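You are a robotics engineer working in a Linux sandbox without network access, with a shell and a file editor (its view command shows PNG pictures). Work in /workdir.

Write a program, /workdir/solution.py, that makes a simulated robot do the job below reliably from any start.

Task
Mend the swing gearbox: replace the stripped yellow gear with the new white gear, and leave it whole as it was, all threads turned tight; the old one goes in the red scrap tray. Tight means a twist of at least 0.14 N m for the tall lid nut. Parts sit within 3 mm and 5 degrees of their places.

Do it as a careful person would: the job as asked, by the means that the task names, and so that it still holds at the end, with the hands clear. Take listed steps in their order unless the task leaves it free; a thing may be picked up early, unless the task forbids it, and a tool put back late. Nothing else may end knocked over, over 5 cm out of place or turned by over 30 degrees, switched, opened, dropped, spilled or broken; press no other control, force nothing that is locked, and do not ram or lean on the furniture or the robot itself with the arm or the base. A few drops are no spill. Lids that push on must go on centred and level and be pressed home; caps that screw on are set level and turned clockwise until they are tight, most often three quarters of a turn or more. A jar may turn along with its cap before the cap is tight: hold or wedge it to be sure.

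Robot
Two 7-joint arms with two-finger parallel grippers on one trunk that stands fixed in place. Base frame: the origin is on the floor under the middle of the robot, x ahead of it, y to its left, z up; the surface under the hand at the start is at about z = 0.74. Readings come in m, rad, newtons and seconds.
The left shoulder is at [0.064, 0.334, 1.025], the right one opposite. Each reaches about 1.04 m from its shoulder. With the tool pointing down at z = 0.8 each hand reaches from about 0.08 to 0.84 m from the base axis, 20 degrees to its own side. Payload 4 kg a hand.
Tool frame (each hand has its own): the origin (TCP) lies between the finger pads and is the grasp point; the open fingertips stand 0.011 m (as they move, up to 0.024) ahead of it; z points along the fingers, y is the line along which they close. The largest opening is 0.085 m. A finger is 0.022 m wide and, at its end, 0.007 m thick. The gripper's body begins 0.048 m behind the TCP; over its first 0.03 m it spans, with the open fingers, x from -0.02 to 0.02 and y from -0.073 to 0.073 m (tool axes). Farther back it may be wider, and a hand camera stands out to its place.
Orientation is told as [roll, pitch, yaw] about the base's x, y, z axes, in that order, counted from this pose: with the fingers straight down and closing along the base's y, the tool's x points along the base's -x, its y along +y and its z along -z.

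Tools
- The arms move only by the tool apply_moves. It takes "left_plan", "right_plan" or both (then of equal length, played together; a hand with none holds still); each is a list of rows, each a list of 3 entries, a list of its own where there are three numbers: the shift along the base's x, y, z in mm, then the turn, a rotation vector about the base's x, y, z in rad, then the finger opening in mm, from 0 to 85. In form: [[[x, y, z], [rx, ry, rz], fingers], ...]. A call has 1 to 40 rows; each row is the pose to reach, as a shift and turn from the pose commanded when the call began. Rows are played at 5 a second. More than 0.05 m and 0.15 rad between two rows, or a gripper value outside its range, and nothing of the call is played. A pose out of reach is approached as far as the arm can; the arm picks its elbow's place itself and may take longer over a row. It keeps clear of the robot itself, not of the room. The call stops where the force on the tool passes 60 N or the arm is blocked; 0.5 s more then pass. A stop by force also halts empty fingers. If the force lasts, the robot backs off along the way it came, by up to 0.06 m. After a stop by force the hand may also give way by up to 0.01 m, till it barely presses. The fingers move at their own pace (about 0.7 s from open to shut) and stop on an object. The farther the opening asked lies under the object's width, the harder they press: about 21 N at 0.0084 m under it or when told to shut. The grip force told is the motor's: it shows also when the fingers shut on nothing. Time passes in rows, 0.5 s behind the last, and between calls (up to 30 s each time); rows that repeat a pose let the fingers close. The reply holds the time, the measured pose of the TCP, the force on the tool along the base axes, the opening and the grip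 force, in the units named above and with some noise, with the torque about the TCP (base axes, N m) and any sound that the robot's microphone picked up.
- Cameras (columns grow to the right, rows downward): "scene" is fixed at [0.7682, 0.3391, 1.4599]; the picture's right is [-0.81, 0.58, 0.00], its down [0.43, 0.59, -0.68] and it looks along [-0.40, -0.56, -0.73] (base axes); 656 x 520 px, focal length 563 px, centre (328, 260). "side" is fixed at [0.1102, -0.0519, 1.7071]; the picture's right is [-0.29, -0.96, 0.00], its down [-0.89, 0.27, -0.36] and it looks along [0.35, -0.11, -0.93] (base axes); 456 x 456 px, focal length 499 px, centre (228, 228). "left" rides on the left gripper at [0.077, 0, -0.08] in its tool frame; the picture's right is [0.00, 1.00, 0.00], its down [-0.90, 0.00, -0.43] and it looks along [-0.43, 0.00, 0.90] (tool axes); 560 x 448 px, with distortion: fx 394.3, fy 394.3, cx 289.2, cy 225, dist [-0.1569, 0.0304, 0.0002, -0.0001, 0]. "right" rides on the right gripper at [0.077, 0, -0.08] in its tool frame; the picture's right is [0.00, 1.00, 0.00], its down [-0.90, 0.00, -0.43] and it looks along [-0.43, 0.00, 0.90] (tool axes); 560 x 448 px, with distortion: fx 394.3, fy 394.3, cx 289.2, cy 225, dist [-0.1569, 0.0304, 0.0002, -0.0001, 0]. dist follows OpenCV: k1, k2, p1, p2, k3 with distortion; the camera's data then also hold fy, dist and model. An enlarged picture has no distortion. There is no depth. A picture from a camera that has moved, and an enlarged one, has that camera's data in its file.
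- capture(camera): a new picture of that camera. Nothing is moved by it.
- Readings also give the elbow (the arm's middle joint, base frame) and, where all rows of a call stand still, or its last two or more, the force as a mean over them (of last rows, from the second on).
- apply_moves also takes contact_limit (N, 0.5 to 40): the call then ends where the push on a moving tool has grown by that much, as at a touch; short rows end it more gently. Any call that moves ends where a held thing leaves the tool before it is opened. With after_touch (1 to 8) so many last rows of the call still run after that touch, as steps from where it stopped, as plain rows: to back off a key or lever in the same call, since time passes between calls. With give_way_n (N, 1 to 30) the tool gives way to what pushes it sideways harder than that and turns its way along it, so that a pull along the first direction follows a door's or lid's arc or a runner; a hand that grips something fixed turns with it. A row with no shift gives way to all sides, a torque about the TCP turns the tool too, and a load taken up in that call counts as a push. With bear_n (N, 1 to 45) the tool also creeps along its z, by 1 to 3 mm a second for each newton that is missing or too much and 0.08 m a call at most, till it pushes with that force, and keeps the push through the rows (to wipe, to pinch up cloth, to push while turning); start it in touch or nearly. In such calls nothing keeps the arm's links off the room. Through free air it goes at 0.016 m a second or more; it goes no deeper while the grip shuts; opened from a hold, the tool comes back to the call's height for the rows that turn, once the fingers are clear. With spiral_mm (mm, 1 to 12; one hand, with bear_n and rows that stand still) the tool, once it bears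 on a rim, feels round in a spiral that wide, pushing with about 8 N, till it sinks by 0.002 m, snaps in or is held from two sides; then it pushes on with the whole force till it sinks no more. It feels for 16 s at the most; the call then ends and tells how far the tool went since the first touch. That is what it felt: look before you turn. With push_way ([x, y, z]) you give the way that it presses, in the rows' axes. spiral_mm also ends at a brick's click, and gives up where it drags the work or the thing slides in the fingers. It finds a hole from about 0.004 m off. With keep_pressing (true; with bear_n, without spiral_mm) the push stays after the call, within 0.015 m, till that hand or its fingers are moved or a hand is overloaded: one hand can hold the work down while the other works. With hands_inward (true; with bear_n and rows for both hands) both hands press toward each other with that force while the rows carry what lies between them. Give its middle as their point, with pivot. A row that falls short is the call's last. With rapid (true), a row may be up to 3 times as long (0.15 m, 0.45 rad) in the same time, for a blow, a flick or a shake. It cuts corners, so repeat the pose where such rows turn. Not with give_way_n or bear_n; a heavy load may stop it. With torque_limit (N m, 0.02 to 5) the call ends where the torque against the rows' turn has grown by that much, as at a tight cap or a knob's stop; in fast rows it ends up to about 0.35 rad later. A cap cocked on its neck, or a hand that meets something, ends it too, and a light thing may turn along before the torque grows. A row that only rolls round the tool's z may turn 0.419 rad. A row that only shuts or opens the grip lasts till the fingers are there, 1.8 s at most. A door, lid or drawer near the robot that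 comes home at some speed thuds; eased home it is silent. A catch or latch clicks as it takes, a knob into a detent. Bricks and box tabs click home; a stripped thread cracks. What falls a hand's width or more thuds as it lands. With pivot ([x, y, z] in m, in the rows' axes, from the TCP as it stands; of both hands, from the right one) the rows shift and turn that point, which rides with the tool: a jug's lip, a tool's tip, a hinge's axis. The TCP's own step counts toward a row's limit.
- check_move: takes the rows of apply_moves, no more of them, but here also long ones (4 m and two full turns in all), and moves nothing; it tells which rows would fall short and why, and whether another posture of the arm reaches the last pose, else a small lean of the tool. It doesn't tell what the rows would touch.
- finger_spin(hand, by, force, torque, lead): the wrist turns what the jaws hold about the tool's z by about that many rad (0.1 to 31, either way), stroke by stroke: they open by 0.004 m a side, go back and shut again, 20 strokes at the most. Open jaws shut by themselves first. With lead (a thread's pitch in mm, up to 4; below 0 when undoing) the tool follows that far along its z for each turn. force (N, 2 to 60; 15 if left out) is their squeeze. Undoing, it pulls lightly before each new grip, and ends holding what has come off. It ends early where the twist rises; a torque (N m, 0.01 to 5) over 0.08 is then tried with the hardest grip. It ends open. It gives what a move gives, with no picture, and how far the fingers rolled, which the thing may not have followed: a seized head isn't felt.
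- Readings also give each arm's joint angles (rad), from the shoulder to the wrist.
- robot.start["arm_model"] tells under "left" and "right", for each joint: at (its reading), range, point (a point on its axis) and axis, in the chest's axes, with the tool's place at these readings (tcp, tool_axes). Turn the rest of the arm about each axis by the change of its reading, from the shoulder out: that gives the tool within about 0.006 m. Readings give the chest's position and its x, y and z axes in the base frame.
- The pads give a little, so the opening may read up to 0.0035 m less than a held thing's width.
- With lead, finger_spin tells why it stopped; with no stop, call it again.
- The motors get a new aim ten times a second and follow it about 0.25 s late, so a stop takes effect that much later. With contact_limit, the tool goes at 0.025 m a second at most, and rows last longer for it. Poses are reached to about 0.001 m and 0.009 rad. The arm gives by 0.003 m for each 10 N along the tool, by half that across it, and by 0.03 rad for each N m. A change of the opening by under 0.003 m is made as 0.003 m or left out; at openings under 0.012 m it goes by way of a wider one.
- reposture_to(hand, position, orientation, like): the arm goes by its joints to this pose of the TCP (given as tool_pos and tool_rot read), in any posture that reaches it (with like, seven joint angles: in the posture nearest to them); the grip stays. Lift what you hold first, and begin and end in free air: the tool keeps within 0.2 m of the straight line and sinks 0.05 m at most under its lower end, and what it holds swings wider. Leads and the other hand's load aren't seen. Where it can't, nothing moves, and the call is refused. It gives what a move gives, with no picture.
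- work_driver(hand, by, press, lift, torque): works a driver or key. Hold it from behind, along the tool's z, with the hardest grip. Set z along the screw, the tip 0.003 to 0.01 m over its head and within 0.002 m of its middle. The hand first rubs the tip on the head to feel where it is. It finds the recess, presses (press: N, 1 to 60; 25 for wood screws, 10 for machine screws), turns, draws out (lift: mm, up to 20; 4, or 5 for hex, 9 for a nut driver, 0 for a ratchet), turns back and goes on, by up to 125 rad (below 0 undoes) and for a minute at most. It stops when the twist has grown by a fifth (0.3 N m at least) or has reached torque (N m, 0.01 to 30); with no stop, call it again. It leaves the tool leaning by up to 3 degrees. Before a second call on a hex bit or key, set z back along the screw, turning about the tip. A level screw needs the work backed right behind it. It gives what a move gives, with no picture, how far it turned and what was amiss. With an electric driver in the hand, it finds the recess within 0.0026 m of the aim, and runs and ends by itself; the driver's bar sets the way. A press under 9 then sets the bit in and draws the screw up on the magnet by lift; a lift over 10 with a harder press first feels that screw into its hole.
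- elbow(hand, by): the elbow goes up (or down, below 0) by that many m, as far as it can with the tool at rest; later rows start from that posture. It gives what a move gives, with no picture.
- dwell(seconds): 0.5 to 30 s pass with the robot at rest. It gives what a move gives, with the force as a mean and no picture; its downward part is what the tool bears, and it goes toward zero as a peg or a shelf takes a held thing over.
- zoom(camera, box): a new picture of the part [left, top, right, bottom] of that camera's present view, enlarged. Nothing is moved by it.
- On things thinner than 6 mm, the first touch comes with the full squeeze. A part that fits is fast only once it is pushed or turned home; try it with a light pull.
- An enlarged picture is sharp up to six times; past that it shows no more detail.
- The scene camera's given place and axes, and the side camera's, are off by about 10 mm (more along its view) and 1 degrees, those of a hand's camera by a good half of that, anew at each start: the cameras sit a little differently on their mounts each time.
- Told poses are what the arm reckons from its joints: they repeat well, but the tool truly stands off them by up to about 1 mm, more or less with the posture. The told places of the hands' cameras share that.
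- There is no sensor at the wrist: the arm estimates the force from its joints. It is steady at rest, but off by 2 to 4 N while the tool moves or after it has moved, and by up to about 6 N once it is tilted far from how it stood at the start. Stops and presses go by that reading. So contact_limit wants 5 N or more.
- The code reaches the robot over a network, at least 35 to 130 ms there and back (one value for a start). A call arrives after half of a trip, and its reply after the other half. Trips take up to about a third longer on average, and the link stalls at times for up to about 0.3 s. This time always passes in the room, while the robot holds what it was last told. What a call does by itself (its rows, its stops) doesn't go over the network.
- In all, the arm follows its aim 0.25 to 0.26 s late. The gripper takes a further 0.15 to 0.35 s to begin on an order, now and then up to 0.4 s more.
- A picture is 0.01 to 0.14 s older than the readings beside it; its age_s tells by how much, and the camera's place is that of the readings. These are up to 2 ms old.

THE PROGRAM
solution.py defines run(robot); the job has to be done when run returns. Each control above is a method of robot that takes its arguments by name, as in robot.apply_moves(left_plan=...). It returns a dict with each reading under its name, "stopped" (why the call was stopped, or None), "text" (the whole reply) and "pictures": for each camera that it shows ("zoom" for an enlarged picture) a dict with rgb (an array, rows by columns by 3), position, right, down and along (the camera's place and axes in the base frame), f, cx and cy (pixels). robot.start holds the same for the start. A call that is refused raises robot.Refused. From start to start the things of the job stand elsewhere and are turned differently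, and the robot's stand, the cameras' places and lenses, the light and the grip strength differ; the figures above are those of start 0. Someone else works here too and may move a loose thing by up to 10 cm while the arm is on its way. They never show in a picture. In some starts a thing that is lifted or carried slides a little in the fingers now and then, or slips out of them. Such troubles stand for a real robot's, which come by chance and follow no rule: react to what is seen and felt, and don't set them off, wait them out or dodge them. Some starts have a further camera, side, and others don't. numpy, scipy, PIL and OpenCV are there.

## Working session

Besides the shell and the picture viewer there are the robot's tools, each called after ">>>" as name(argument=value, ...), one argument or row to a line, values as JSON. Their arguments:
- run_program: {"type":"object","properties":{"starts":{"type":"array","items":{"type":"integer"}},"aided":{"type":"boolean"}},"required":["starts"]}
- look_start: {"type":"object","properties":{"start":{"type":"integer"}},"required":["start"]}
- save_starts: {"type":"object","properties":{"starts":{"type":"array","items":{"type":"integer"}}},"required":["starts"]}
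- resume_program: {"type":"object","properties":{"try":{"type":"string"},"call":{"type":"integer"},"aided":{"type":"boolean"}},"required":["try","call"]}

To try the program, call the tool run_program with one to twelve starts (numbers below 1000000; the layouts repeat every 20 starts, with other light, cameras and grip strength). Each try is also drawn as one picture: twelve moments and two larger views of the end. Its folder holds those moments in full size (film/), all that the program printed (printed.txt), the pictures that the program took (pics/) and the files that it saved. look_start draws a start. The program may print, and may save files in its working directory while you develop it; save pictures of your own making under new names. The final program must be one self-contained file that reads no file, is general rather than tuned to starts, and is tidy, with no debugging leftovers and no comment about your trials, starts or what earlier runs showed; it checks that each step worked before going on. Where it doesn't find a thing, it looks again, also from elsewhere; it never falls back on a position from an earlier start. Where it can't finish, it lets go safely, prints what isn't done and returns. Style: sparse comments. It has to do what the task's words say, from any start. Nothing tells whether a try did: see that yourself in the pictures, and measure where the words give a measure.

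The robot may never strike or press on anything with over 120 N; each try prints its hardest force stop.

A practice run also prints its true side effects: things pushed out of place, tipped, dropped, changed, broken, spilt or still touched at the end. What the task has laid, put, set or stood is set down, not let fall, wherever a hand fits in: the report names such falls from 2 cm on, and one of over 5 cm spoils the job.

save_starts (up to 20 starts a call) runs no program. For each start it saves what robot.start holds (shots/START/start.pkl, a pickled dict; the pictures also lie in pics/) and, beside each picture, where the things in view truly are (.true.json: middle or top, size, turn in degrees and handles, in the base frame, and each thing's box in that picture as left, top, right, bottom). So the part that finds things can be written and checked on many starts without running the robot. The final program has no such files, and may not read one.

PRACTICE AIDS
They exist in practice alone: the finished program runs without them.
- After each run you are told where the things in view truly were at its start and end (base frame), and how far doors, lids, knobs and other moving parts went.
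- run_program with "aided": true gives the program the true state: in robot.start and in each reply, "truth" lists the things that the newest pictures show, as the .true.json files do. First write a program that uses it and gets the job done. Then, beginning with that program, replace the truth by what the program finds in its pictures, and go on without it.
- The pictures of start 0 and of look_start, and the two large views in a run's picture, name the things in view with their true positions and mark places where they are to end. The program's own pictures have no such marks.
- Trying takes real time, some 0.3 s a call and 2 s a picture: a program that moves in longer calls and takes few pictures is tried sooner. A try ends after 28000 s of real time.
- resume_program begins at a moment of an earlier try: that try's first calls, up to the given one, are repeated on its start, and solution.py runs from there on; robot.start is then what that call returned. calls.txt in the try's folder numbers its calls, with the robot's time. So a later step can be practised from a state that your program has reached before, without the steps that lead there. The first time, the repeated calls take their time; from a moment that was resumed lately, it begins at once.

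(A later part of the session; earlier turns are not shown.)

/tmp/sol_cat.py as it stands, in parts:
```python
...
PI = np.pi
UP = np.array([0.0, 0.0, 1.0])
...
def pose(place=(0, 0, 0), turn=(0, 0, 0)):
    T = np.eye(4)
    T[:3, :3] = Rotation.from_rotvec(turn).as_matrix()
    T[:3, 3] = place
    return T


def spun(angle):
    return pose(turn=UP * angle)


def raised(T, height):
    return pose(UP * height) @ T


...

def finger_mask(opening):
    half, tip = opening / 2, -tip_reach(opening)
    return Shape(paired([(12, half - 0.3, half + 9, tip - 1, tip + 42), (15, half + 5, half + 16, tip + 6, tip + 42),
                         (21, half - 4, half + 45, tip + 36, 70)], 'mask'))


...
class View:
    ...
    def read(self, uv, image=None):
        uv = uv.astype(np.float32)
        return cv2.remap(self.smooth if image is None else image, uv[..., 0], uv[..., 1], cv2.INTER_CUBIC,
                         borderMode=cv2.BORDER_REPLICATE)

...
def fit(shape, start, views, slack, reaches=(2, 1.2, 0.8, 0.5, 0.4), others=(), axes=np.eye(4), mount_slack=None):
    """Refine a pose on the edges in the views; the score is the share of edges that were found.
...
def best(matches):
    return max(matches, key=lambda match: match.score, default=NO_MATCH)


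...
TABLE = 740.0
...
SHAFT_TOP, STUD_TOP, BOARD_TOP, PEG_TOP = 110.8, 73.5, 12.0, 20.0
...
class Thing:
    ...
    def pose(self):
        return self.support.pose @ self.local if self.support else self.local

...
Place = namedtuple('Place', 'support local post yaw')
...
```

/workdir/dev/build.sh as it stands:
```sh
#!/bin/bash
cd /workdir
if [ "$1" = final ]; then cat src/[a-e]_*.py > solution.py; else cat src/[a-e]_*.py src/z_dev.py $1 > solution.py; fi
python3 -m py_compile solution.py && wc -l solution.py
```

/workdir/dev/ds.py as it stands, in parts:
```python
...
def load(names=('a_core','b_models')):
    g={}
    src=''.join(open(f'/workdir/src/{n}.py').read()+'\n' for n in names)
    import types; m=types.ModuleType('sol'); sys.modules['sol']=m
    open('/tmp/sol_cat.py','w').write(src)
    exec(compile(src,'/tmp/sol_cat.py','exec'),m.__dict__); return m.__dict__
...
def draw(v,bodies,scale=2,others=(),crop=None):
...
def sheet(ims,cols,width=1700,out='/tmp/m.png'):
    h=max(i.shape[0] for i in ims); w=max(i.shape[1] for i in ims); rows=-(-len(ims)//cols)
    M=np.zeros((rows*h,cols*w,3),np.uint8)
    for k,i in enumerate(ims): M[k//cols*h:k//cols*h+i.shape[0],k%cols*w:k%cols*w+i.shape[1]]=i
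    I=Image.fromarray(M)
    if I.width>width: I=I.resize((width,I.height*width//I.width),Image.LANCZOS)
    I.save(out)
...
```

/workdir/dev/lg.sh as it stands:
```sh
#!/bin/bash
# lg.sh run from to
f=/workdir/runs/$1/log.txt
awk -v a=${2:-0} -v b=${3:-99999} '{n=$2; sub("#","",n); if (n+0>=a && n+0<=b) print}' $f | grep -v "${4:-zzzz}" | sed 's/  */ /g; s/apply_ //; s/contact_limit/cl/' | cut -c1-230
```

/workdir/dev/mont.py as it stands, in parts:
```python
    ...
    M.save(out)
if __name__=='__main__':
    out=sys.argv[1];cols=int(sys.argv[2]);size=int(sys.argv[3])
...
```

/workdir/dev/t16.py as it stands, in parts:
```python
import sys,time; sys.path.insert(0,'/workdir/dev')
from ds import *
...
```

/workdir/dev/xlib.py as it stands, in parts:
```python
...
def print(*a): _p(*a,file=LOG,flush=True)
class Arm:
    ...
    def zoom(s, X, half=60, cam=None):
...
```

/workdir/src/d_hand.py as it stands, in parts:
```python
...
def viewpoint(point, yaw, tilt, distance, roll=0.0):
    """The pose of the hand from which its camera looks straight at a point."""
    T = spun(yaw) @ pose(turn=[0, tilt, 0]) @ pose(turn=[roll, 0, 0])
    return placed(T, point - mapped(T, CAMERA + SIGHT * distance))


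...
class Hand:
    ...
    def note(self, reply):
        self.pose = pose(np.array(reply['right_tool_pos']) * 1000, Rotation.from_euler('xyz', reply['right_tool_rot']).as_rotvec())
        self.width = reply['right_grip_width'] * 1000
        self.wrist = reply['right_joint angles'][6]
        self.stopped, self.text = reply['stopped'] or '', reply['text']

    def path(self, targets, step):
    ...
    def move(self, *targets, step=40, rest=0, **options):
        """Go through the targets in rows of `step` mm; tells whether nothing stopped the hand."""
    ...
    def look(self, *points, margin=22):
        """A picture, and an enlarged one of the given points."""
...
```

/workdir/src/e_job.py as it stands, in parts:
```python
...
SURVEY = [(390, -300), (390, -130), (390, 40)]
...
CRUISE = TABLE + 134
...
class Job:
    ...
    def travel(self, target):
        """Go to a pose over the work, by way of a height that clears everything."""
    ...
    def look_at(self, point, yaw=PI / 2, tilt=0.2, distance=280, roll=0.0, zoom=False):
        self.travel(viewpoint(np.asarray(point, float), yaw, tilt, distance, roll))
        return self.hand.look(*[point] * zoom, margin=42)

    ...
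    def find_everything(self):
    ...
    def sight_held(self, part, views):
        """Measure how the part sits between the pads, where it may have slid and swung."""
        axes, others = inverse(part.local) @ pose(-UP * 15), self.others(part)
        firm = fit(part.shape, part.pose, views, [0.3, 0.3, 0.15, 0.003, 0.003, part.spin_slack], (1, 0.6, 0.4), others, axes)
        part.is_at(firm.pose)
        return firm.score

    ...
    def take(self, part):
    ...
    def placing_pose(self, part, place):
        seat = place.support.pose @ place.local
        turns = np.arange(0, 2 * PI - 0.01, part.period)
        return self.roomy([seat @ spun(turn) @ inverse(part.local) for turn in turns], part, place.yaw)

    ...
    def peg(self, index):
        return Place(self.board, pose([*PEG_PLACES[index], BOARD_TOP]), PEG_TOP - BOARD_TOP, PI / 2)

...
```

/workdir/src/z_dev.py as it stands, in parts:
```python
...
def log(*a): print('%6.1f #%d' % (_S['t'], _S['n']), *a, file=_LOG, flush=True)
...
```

```bash
cd /workdir && grep -n "knob\|pop" runs/024_start0/log.txt | cut -c1-220 | head -30; echo; for s in 1 10; do grep "sight_held" runs/025_start$s/log.txt | grep -v was | cut -c1-150; done
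```

```text
5:   4.1 #1         TRUE blue swing knob (0.39, -0.15, 0.851) -90.0 0
144:  72.7 #42 take knob
158:  77.2 #45   -> sight knob True local [ 0.47  0.03 99.02] r[0.0, -0.0, -0.0]
170:  85.5 #49         TRUE blue swing knob (0.39, -0.149, 0.877) -90.0 0
171:  85.5 #49      apply_ 7 {'contact_limit': 14} [ 390.3 -149.3  899.6] [-0.004, -0.002, 3.142] F [-0.2  1.  -0.7] Tz -0.17 w19.9 g18 ey-0.19 q7 -0.15 heard: pop
172:  85.5 #49   -> take knob None [ 390.16 -148.81  864.39] r[0.003, -0.001, 0.003]
173:  85.5 #49 put knob
176:  88.9 #50         TRUE blue swing knob (0.293, 0.069, 0.889) -180.0 0
180:  93.9 #51         TRUE blue swing knob (0.293, 0.069, 0.787) -180.0 0
187:  93.9 #53 sight_held knob was [  0.07  -0.35 -35.22] r[-0.001, -0.003, -3.139]
189:  93.9 #53   -> sight_held knob 0.67573917 local [ -0.02  -0.04 -35.18] r[-0.0, -0.002, -3.139]
193:  93.9 #53 lower knob
196:  96.0 #54         TRUE blue swing knob (0.293, 0.069, 0.781) -180.0 0
200:  98.8 #55         TRUE blue swing knob (0.293, 0.069, 0.764) -180.0 0
202:  98.8 #55   -> lower knob True [293.34  69.41 751.72] r[-0.0, -0.004, -1.567]
205: 100.7 #56         TRUE blue swing knob (0.293, 0.069, 0.764) 180.0 0
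219: 102.3 #59   -> sight knob True local [-62.36  33.89  11.82] r[-0.0, 0.0, -1.572]
220: 102.3 #59   -> put knob True [292.87  69.72 751.41] r[-0.0, 0.0, -1.569]
350: 243.3 #100         TRUE blue swing knob (0.293, 0.069, 0.764) -180.0 0
450: 312.2 #145         TRUE blue swing knob (0.294, 0.07, 0.764) -179.0 0
492: 339.8 #168         TRUE blue swing knob (0.293, 0.07, 0.764) -179.0 0
511: 362.7 #174         TRUE blue swing knob (0.294, 0.069, 0.764) -179.0 0

  96.5 #47   -> sight_held new gear 0.65636295 local [ -1.84   0.21 -33.31] r[0.028, -0.006, 1.569]
 123.5 #64   -> sight_held knob 0.6617569 local [ -0.37  -0.1  -35.06] r[0.003, -0.009, 3.137]
 258.2 #104   -> sight_held lid nut 0.59387577 local [ -0.53   0.1  -54.13] r[-0.002, 0.004, 0.415]
 392.4 #144   -> sight_held lid nut 0.83382994 local [ -0.17   0.11 -53.84] r[0.001, 0.004, 0.4]
 422.7 #162   -> sight_held lid 0.72470784 local [  7.36   0.   -34.14] r[-0.002, -0.002, -1.575]
 452.9 #180   -> sight_held spring 0.5353962 local [  0.09   0.4  -25.58] r[-0.001, -0.001, -2.746]
 485.9 #198   -> sight_held old gear 0.44596642 local [  0.16  -0.25 -34.11] r[-0.002, 0.004, -3.001]
 513.2 #216   -> sight_held new gear 0.57226604 local [  0.45  -0.37 -32.83] r[0.001, 0.001, 1.557]
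 547.0 #234   -> sight_held spring 0.4787453 local [ -0.06   0.07 -25.01] r[0.003, -0.0, -2.749]
 577.5 #252   -> sight_held lid 0.6917376 local [  6.69   0.04 -33.92] r[0.003, 0.003, -1.576]
 611.2 #270   -> sight_held lid nut 0.9329606 local [ -0.09   0.29 -54.31] r[0.009, 0.001, 0.393]
 815.9 #328   -> sight_held lid nut 0.7358215 local [  0.55   0.09 -53.46] r[-0.003, 0.001, 0.382]
1000.6 #382   -> sight_held lid nut 0.6881727 local [  0.43  -0.35 -53.84] r[-0.007, 0.001, 0.379]
1185.7 #436   -> sight_held lid nut 0.70360124 local [  0.68  -0.02 -53.6 ] r[0.001, -0.002, 0.381]
  79.7 #47   -> sight_held new gear 0.22453457 local [  0.19   0.72 -33.05] r[0.002, -0.0, -1.57]
 106.1 #64   -> sight_held knob 0.60402185 local [ -0.04   0.16 -35.75] r[-0.004, -0.001, -3.138]
 237.6 #104   -> sight_held lid nut 0.7821833 local [  0.56   0.34 -53.78] r[0.005, -0.008, 0.375]
 368.6 #144   -> sight_held lid nut 0.5322814 local [  0.71   0.22 -54.17] r[-0.008, -0.007, 0.385]
 396.6 #162   -> sight_held lid 0.8213244 local [  7.17   0.27 -34.02] r[-0.006, 0.004, -1.568]
 425.4 #180   -> sight_held spring 0.50932276 local [ -0.1    0.21 -25.06] r[-0.0, -0.003, -2.75]
 456.4 #198   -> sight_held old gear 0.4970589 local [  0.4   -0.05 -33.6 ] r[-0.003, -0.003, -3.006]
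 483.6 #216   -> sight_held new gear 0.6801335 local [  0.53   0.21 -33.22] r[0.008, 0.002, -1.637]
 524.2 #235   -> sight_held spring 0.55157495 local [  0.35   0.25 -24.29] r[-0.001, 0.002, -2.75]
 554.9 #253   -> sight_held lid 0.8468239 local [  7.23   0.16 -34.32] r[-0.007, 0.0, -1.569]
 588.1 #271   -> sight_held lid nut 0.7948749 local [ -0.1   -0.32 -54.55] r[-0.007, 0.012, 0.394]
 772.8 #325   -> sight_held lid nut 0.7259434 local [ -0.35   0.06 -53.87] r[-0.001, 0.006, 0.375]
 953.7 #379   -> sight_held lid nut 0.73659205 local [  0.     0.09 -53.75] r[0.001, 0.0, 0.389]
1133.9 #433   -> sight_held lid nut 0.7652008 local [  0.39   0.05 -53.59] r[-0.001, -0.001, 0.384]
```

```bash
cd /workdir && dev/lg.sh 025_start10 20 300 "fit \|look " | grep -- "-> track\|-> sight \|-> lower\|bear\|find_\|TOUCH" | cut -c1-170 | head -120
```

```text
 37.0 #20 find_support tray
 37.0 #20 find_oblong 0.63 [ 359.67 -407.65 739.16] r[0.001, 0.001, 0.102] 0.4s
 42.2 #22 -> find_support tray None [ 359.52 -408.21 740.5 ] r[-0.0, -0.0, 0.101]
 42.2 #22 find_support board
 42.2 #22 find_oblong 0.59 [359.73 -15.1 741.79] r[-0.001, -0.001, 2.857] 0.6s
 48.6 #26 -> find_support board None [359.22 -14.46 740.33] r[0.0, -0.0, -0.282]
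 51.0 #29 find_part 0.83 [280.95 14.22 752.22] r[0.0, -0.0, 0.086] 0.8s
 56.7 #35 find_part 0.80 [280.83 13.77 752.76] r[0.001, -0.0, 0.086] 1.6s
 65.0 #39 -> track table True [ 0. 0. 740.51] r[0.0, 0.0, 0.0]
 65.0 #39 -> sight new gear True local [280.75 13.76 12.26] r[0.002, -0.0, 0.085]
 79.7 #47 -> track table True [ 0. 0. 740.51] r[0.0, 0.0, 0.0]
 83.0 #49 -> lower new gear True [ 266.35 -199.37 739.05] r[-0.0, -0.002, 0.001]
 86.0 #53 -> track table True [ 0. 0. 740.51] r[0.0, 0.0, 0.0]
 86.0 #53 -> sight new gear True local [ 266.53 -199.42 -0.09] r[0.001, -0.0, -0.07]
 90.3 #56 -> track gearbox True [ 389.85 -199.75 740.5 ] r[0.001, -0.001, 0.002]
 90.3 #56 -> sight knob True local [ 0.62 0.09 99.26] r[-0.0, -0.0, -0.0]
 106.1 #64 -> track board True [358.96 -14.51 740.53] r[0.0, -0.0, -0.283]
 110.3 #66 -> lower knob True [308.66 35.62 752.45] r[-0.003, 0.004, -1.459]
 113.6 #70 -> track board True [359.23 -14.2 740.59] r[0.0, -0.0, -0.282]
 113.6 #70 -> sight knob True local [-62.83 33.42 12.26] r[0.0, -0.0, -1.177]
 118.8 #74 -> track gearbox True [ 389.25 -199.77 740.5 ] r[0.001, -0.001, -0.009]
 118.8 #74 -> sight lid nut True local [ 0.53 42.22 61.88] r[-0.002, 0.001, -0.0]
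 237.6 #104 -> track board True [359. -15.36 740.68] r[0.0, -0.0, -0.275]
 241.9 #106 -> lower lid nut True [430.39 8.4 752.81] r[-0.001, -0.003, 2.077]
 244.8 #110 -> track board True [359.33 -14.74 740.7 ] r[0.0, -0.0, -0.283]
 244.8 #110 -> sight lid nut True local [61.71 42.35 12.07] r[0.001, -0.002, 2.36]
 249.8 #114 -> track gearbox True [ 389.79 -199.54 740.49] r[0.001, -0.001, -0.001]
 249.8 #114 -> sight lid nut True local [ 0.41 -56.28 61.94] r[-0.001, -0.002, 0.0]
 368.6 #144 -> track board True [359.08 -14.4 740.75] r[0.0, -0.0, -0.285]
 372.8 #146 -> lower lid nut True [406.96 -72.44 752.32] r[-0.001, 0.001, 2.073]
 375.7 #150 -> track board True [359.06 -14.3 740.88] r[0.0, -0.0, -0.283]
 375.7 #150 -> sight lid nut True local [ 62.02 -42.12 11.79] r[0.002, 0.0, 2.356]
 379.1 #154 -> track gearbox True [ 390.2 -199.29 740.48] r[0.001, -0.001, 0.003]
 379.1 #154 -> sight lid True local [ 0.01 -0.14 58.19] r[-0.001, 0.0, -0.002]
 396.6 #162 -> track board True [359.17 -14.4 740.96] r[0.0, -0.0, -0.28]
 399.9 #164 -> lower lid True [359.7 -14.31 752.91] r[-0.001, 0.001, -0.282]
 403.3 #168 -> track board True [359.36 -14.75 740.97] r[0.0, -0.0, -0.283]
 403.3 #168 -> sight lid True local [-0.29 -0.2 11.84] r[-0.0, -0.0, 0.002]
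 407.9 #172 -> track gearbox True [ 390.21 -199.77 740.46] r[0.001, -0.001, 0.001]
 407.9 #172 -> sight spring True local [-0.05 0.08 71.96] r[-0.0, 0.0, -0.0]
 425.4 #180 -> track board True [358.64 -14.49 740.91] r[0.0, -0.0, -0.284]
 429.6 #182 -> lower spring True [289.71 -29.92 752.34] r[-0.0, -0.003, -1.073]
 432.7 #186 -> track board True [359.26 -14.56 740.9 ] r[0.0, -0.0, -0.284]
 432.7 #186 -> sight spring True local [-62.39 -34.52 11.86] r[-0.0, 0.0, -0.79]
 437.4 #190 -> track gearbox True [ 390.29 -199.86 740.44] r[0.001, -0.001, 0.002]
 437.4 #190 -> sight old gear True local [-0.2 0.03 52.06] r[0.0, 0.001, -0.046]
 456.4 #198 -> track tray True [ 359.3 -408.67 740.44] r[-0.0, -0.0, 0.085]
 459.7 #200 -> lower old gear True [ 359.07 -408.89 744.2 ] r[0.002, 0.0, 0.085]
 462.4 #204 -> track tray True [ 359.23 -408.44 740.41] r[-0.0, -0.0, 0.084]
 462.4 #204 -> sight old gear True local [-0.21 -0.51 3.77] r[-0.0, 0.001, 0.014]
 471.7 #208 -> track table True [ 0. 0. 740.51] r[0.0, 0.0, 0.0]
 471.7 #208 -> sight new gear True local [ 266.56 -199.13 -0.1 ] r[0.002, 0.0, -0.075]
 483.6 #216 -> track gearbox True [ 390.2 -199.8 740.42] r[0.001, -0.001, 0.001]
 487.4 #218 36 {'cl': 6} [ 390.2 -200.1 883.2] [0.001, 0.005, 3.026] F [ 1.5 -0.2 3.4] Tz 0.12 w13.9 g27 ey-0.26 q7 -0.38 stopped in row 8 (right hand): TOUCH lies on the
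 501.9 #219 3 {'bear_n': 8, 'spiral_mm': 3} [ 389.6 -200.6 825.6] [-0.017, 0.026, 3.026] F [ 1.4 -0.6 1.3] Tz 0.01 w13.9 g26 ey-0.25 q7 -0.33 the right tool went since th
 501.9 #219 -> lower new gear True [ 389.97 -200.28 792.38] r[-0.017, -0.017, 1.389]
 505.6 #223 -> track gearbox True [ 390.21 -199.73 740.41] r[0.001, -0.001, 0.003]
 505.6 #223 -> sight new gear True local [-0.04 -0.02 52.09] r[0.001, 0.0, 1.385]
 513.5 #227 -> track board True [359.33 -14.34 740.91] r[0.0, -0.0, -0.284]
 513.5 #227 -> sight spring True local [-62.34 -34.53 11.84] r[-0.0, 0.0, -0.79]
 524.2 #235 -> track gearbox True [ 390.37 -199.68 740.38] r[0.001, -0.001, -0.0]
 531.9 #237 26 {'cl': 6} [ 391.3 -199.9 837.3] [-0.005, 0.002, 2.75] F [1.1 0.1 1.8] Tz 0.1 w12.7 g27 ey-0.26 q7 -0.66 stopped in row 26 (right hand): TOUCH lies on the r
 531.9 #237 -> lower spring True [ 390.97 -199.91 813. ] r[0.003, -0.002, 0.0]
 535.6 #241 -> track gearbox True [ 390.32 -199.68 740.36] r[0.001, -0.001, 0.001]
 535.6 #241 -> sight spring True local [ 0.47 0.07 71.91] r[-0.0, 0.0, -0.003]
 542.6 #245 -> track board True [359.59 -14.48 740.76] r[0.0, -0.0, -0.284]
 542.6 #245 -> sight lid True local [-0.36 -0.36 11.83] r[-0.0, -0.0, 0.004]
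 554.9 #253 -> track gearbox True [ 390.31 -199.59 740.33] r[0.001, -0.001, 0.002]
 563.9 #255 33 {'cl': 6} [ 390.2 -207.4 833.1] [0.0, -0.003, 1.571] F [-0.8 0.6 1.9] Tz 0.15 w46.0 g29 ey-0.22 q7 -1.62 stopped in row 33 (right hand): TOUCH lies on the 
 563.9 #255 -> lower lid True [ 390.04 -200.07 798.8 ] r[-0.004, 0.0, 0.002]
 567.4 #259 -> track gearbox True [ 390.31 -199.84 740.37] r[0.001, -0.001, 0.004]
 567.4 #259 -> sight lid True local [-0.46 -0.19 58.11] r[0.0, -0.0, -0.0]
 575.1 #263 -> track board True [359.04 -14.89 740.73] r[0.0, -0.0, -0.28]
 575.1 #263 -> sight lid nut True local [61.67 42.49 11.78] r[0.003, -0.002, 2.36]
 588.1 #271 -> track gearbox True [ 390.41 -199.84 740.37] r[0.001, -0.001, -0.002]
 592.2 #273 -> lower lid nut True [ 389.98 -157.98 805.45] r[0.002, 0.004, -2.751]
 651.8 #291 -> track gearbox True [ 390.18 -199.84 740.39] r[0.001, -0.001, 0.002]
 651.8 #291 -> sight lid nut True local [ 0.01 42.23 62.15] r[-0.0, 0.001, 0.0]
 657.0 #295 -> track gearbox True [ 389.97 -200.12 740.39] r[0.001, -0.001, -0.009]
 657.0 #295 -> sight lid nut True local [ 0.03 42.28 62.24] r[-0.0, 0.001, 0.0]
```

```bash
cd /workdir && cat > dev/vw.py <<'E'
import sys,pickle,cv2,numpy as np
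sys.path.insert(0,'/workdir/dev')
from ds import *
def views(g,run):
    V=pickle.load(open(f'/workdir/runs/{run}/views.pkl','rb'))
    return V
def mk(g,d):
    pic=dict(d['pic']); pic['rgb']=cv2.imdecode(pic['rgb'],cv2.IMREAD_UNCHANGED)
    return g['View'](pic,d['fix'],[(g['finger_mask'](d['w']),d['hand'])])
def bodies(g,d,skip=()): return [(g[s],T) for n,s,T in d['things'] if n not in skip]
if __name__=='__main__':
    g=load(); ims=[]; raw='-r' in sys.argv
    for a in sys.argv[1:]:
        if a=='-r': continue
        run,idx=a.split(':'); V=views(g,run)
        for i in idx.split(','):
            d=V[int(i)]; v=mk(g,d); B=bodies(g,d)
            im=draw(v,[] if raw else B,1,B); im=cv2.resize(im,(560,448))
            cv2.putText(im,f'{run} {i} #{d["n"]} {d["held"]}',(5,15),0,0.5,(255,255,0),1); ims.append(im)
    sheet(ims,3)
E
grep -n "look\|sight_held\|TRUE new" runs/025_start10/log.txt | sed -n 14,30p | cut -c1-160; grep -h -m3 -B1 -A1 "check_move\|would fall short\|rows .* reach" runs/*/log.txt | cut -c1-400 | head
```

```text
50:  51.0 #28       look 12 pose-aim [-0.11 -0.23 -0.19] [ 2. -2.  0.]
53:  54.1 #31       look 14 pose-aim [-0.27 -0.27 -0.01] [ 3.  1. -1.]
55:  56.7 #34       look 16 pose-aim [0.57 0.55 0.6 ] [ 1.  2. -3.]
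61:  65.0 #38       look 18 pose-aim [-0.29  0.16 -0.58] [-1.  0. -1.]
68:  69.9 #42         TRUE new white gear (0.281, 0.013, 0.762) -151.0 0
70:  71.3 #43         TRUE new white gear (0.281, 0.013, 0.777) -151.0 0
74:  74.0 #44         TRUE new white gear (0.265, -0.2, 0.887) -157.0 0
76:  79.7 #45         TRUE new white gear (0.265, -0.2, 0.765) -157.0 0
78:  79.7 #46         TRUE new white gear (0.265, -0.2, 0.766) -157.0 0
79:  79.7 #46       look 20 pose-aim [-0.29 -0.43  0.33] [ 1. -1.  2.]
80:  79.7 #47 sight_held new gear was [  0.01   0.55 -33.13] r[0.002, -0.0, -1.569]
82:  79.7 #47   -> sight_held new gear 0.22453457 local [  0.19   0.72 -33.05] r[0.002, -0.0, -1.57]
85:  81.3 #48         TRUE new white gear (0.266, -0.2, 0.759) -157.0 0
87:  83.0 #49         TRUE new white gear (0.266, -0.2, 0.75) -157.0 0
92:  86.0 #52       look 22 pose-aim [ 0.65  0.4  -0.2 ] [ 1. -1.  1.]
100:  90.3 #55       look 24 pose-aim [ 0.01  0.25 -0.17] [-2. -6. -1.]
119: 106.1 #63       look 26 pose-aim [ 0.2  -0.25 -0.15] [3. 2. 1.]
```

```bash
cd /workdir && python3 dev/vw.py 025_start10:19,20,21 025_start0:24,25 025_start1:31
```

```text
(no output)
```

View /tmp/m.png

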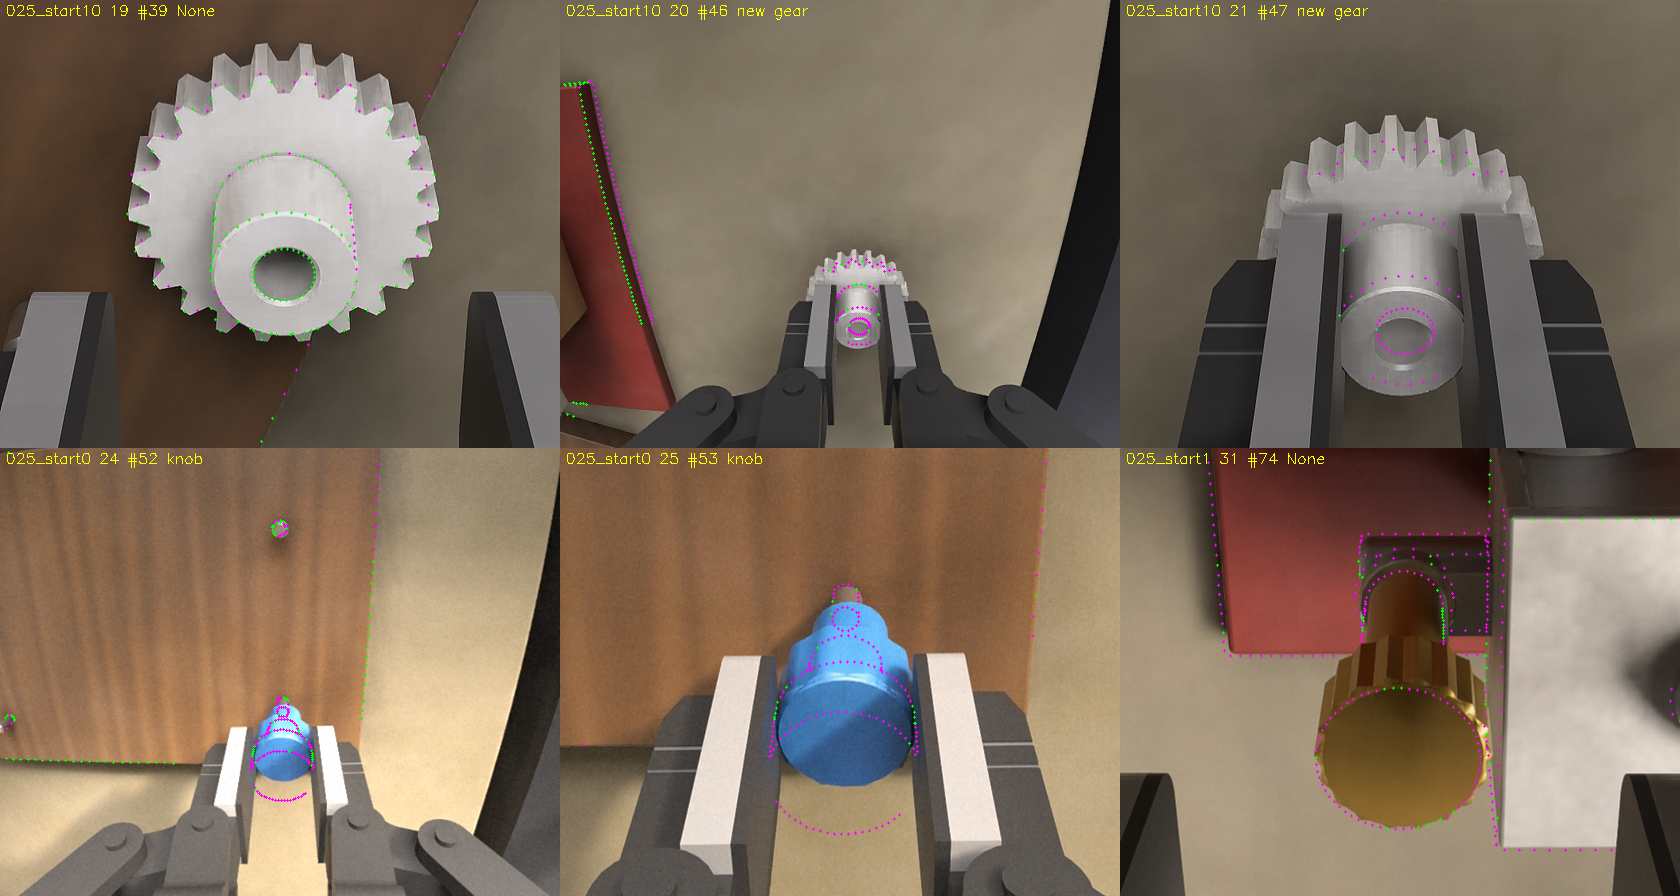

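```bash
cd /workdir
python3 - <<'E'
import re
p='/workdir/src/d_hand.py'; s=open(p).read()
s=s.replace("""        self.stopped, self.text = reply['stopped'] or '', reply['text']
""","""        self.text = reply['text']
        self.stopped = reply['stopped'] or ('out of reach' if 'out of reach' in self.text else '')
""")
open(p,'w').write(s)
p='/workdir/src/e_job.py'; s=open(p).read()
s=s.replace("""        firm = fit(part.shape, part.pose, views, [0.3, 0.3, 0.15, 0.003, 0.003, part.spin_slack], (1, 0.6, 0.4), others, axes)
""","""        firm = best(fit(part.shape, part.pose, views, [1, 0.3, 0.15, 0.003, 0.003, part.spin_slack], (reach, 0.6, 0.4), others, axes) for reach in (1, 2.5))
""")
open(p,'w').write(s)
E
cat > dev/x_drop.py <<'E'

# ---- dataset of dropped parts
_rng = np.random.default_rng()
def _truth(reply): return {(t['name'], i): t for i, t in enumerate(reply.get('truth', [])) if 'centre' in t}
def _drop(job, part, place):
    hand = job.hand
    target = raised(job.placing_pose(part, place), place.post + 14)
    height = CRUISE + part.hold[2] + 2
    above = [raised(T, max(0, height - T[2, 3])) for T in (hand.aim, target)]
    poses = hand.path(above + [target], 25)
    k = _rng.integers(1, len(poses) - 1)
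    first = max(0, k - 30)
    if first: hand.move(poses[first - 1], step=25)
    rows = hand.rows(poses[first:k + 3])
    for r in rows[k - first:]: r[2] = part.width + 6
    hand.held = None; hand.opening = part.width + 6
    hand.note(hand.robot.apply_moves(right_plan=rows)); hand.aim = hand.pose
    log('DROP', part.name, 'from', hand.pose[:3, 3])
    part.support = part.local = None
    hand.robot.dwell(seconds=2)
def _shots(job, name):
    hand = job.hand
    out = []
    def grab(tag, point, tilt, distance, yaw=PI / 2, zoom=True):
        job.travel(viewpoint(np.asarray(point, float), yaw, tilt, distance))
        vs = hand.look(*[point] * zoom, margin=70 if name == 'gearbox lid' else 42)
        out.append((tag, len(_S['views']) - 1)); return vs
    return out, grab
def _mend(job):
    hand = job.hand
    job.find_everything()
    robot = hand.robot
    if _rng.random() < 0.34:
        for k, (yaw, roll) in enumerate([(PI / 2 + 0.95, 0.7), (PI + 0.95, 0.0), (3 * PI / 2 + 0.95, -0.7)]):
            hand.opening = 30
            job.travel(pose((420, -60, 980)) @ spun(yaw) @ pose(turn=(roll, 0, 0)))
            rep = robot.zoom(camera='scene', box=[170, 0, 450, 222])
            pickle.dump((rep['pictures'], hand.pose), open('grip%d.pkl' % k, 'wb'))
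        job.travel(pose((400, -60, 980)) @ spun(PI / 2))
    for T in (pose((300, -150, 770)) @ spun(PI / 2) @ pose(turn=(0, 0.8, 0)), pose((240, 50, 770)) @ spun(PI) @ pose(turn=(0, 0.8, 0))):
        log('CHECK', robot.check_move(right_plan=hand.rows(hand.path([raised(T, 140), T], 100))))
    parking = {job.knob: job.peg(2), job.nuts[0]: job.peg(0), job.nuts[1]: job.peg(1),
               job.lid: Place(job.board, pose([0, 0, BOARD_TOP]), 0, PI / 2), job.spring: job.peg(3),
               job.old: Place(job.tray, pose(UP * 4), 0, PI), job.new: job.old.seat}
    index = []
    for part in job.fitted + [job.new]:
        try:
            job.take(part); _drop(job, part, parking[part])
        except Dropped:
            log('NATURAL DROP', part.name); hand.held = None; part.support = part.local = None
        except Trouble as t:
            log('TROUBLE', t); break
        hand.opening = 85
        here = hand.pose[:3, 3]
        job.look_at((here[0], here[1], TABLE), PI / 2, np.interp(here[1], [-200, 150], [0.35, 0.0]), 400)
        index.append((part.name, 'after', len(_S['views']) - 1))
    seen = {}
    for yaw, places in ((PI / 2, SURVEY), (PI, [(400, 40), (400, -150), (400, -300)])):
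        for x, y in places:
            job.look_at((x, y, TABLE), yaw, np.interp(y, [-200, 150], [0.35, 0.0]) if yaw < 3 else 0.2, 440)
            index.append((None, 'survey', len(_S['views']) - 1))
            for t in _S['views'][-1]['truth'] or []:
                if 'centre' in t and any(w in t['name'] for w in ('white gear', 'yellow gear', 'lid', 'knob', 'spring')) and 'goal' not in t['name']:
                    seen[(t['name'], tuple(np.round(t['centre'], 2)))] = t
    for (name, _), t in seen.items():
        c = np.array(t['centre']) * 1000
        log('RESTS', name, c, t.get('yaw'), t.get('tilt'))
        if not (200 < c[0] < 600 and -450 < c[1] < 260 and c[2] > 730): continue
        base = np.interp(c[1], [-200, 150], [0.3, -0.05])
        for tilt, distance in ((base, 400), (base + 0.25, 270), (base - 0.25, 270)):
            job.travel(viewpoint(c, PI / 2, tilt, distance))
            hand.look(c, margin=75 if name == 'gearbox lid' else 42)
            index.append((t, 'zoom', len(_S['views']) - 1))
    pickle.dump(index, open('index.pkl', 'wb'))
Job.mend = _mend
E
dev/build.sh dev/x_drop.py; python3 - <<'E'
import json
d=json.load(open('/workdir/shots/1/pics/000_side.true.json')) if __import__('os').path.exists('/workdir/shots/1/pics/000_side.true.json') else None
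import pickle
V=pickle.load(open('/workdir/runs/025_start8/views.pkl','rb'))
print([t for t in V[55]['truth'] if 'nut' in t['name']][:1]); print([t for t in V[53]['truth']][:3])
E
```

```text
1163 solution.py
[{'name': 'tall lid nut', 'centre': [0.513, 0.226, 0.75], 'size': [0.02, 0.02, 0.04], 'yaw': -19.0, 'tilt': 92, 'foot_top_z': [0.737, 0.763]}]
[{'name': 'new white gear', 'centre': [0.265, -0.151, 0.75], 'size': [0.031, 0.031, 0.02], 'yaw': -38.0, 'tilt': 0, 'foot_top_z': [0.74, 0.76]}, {'name': 'gearbox lid', 'centre': [0.39, -0.157, 0.817], 'size': [0.112, 0.046, 0.037], 'yaw': -90.0, 'tilt': 0, 'foot_top_z': [0.798, 0.835]}, {'name': 'tall lid nut', 'centre': [0.513, 0.226, 0.75], 'size': [0.02, 0.02, 0.04], 'yaw': -19.0, 'tilt': 92, 'foot_top_z': [0.737, 0.763]}]
```

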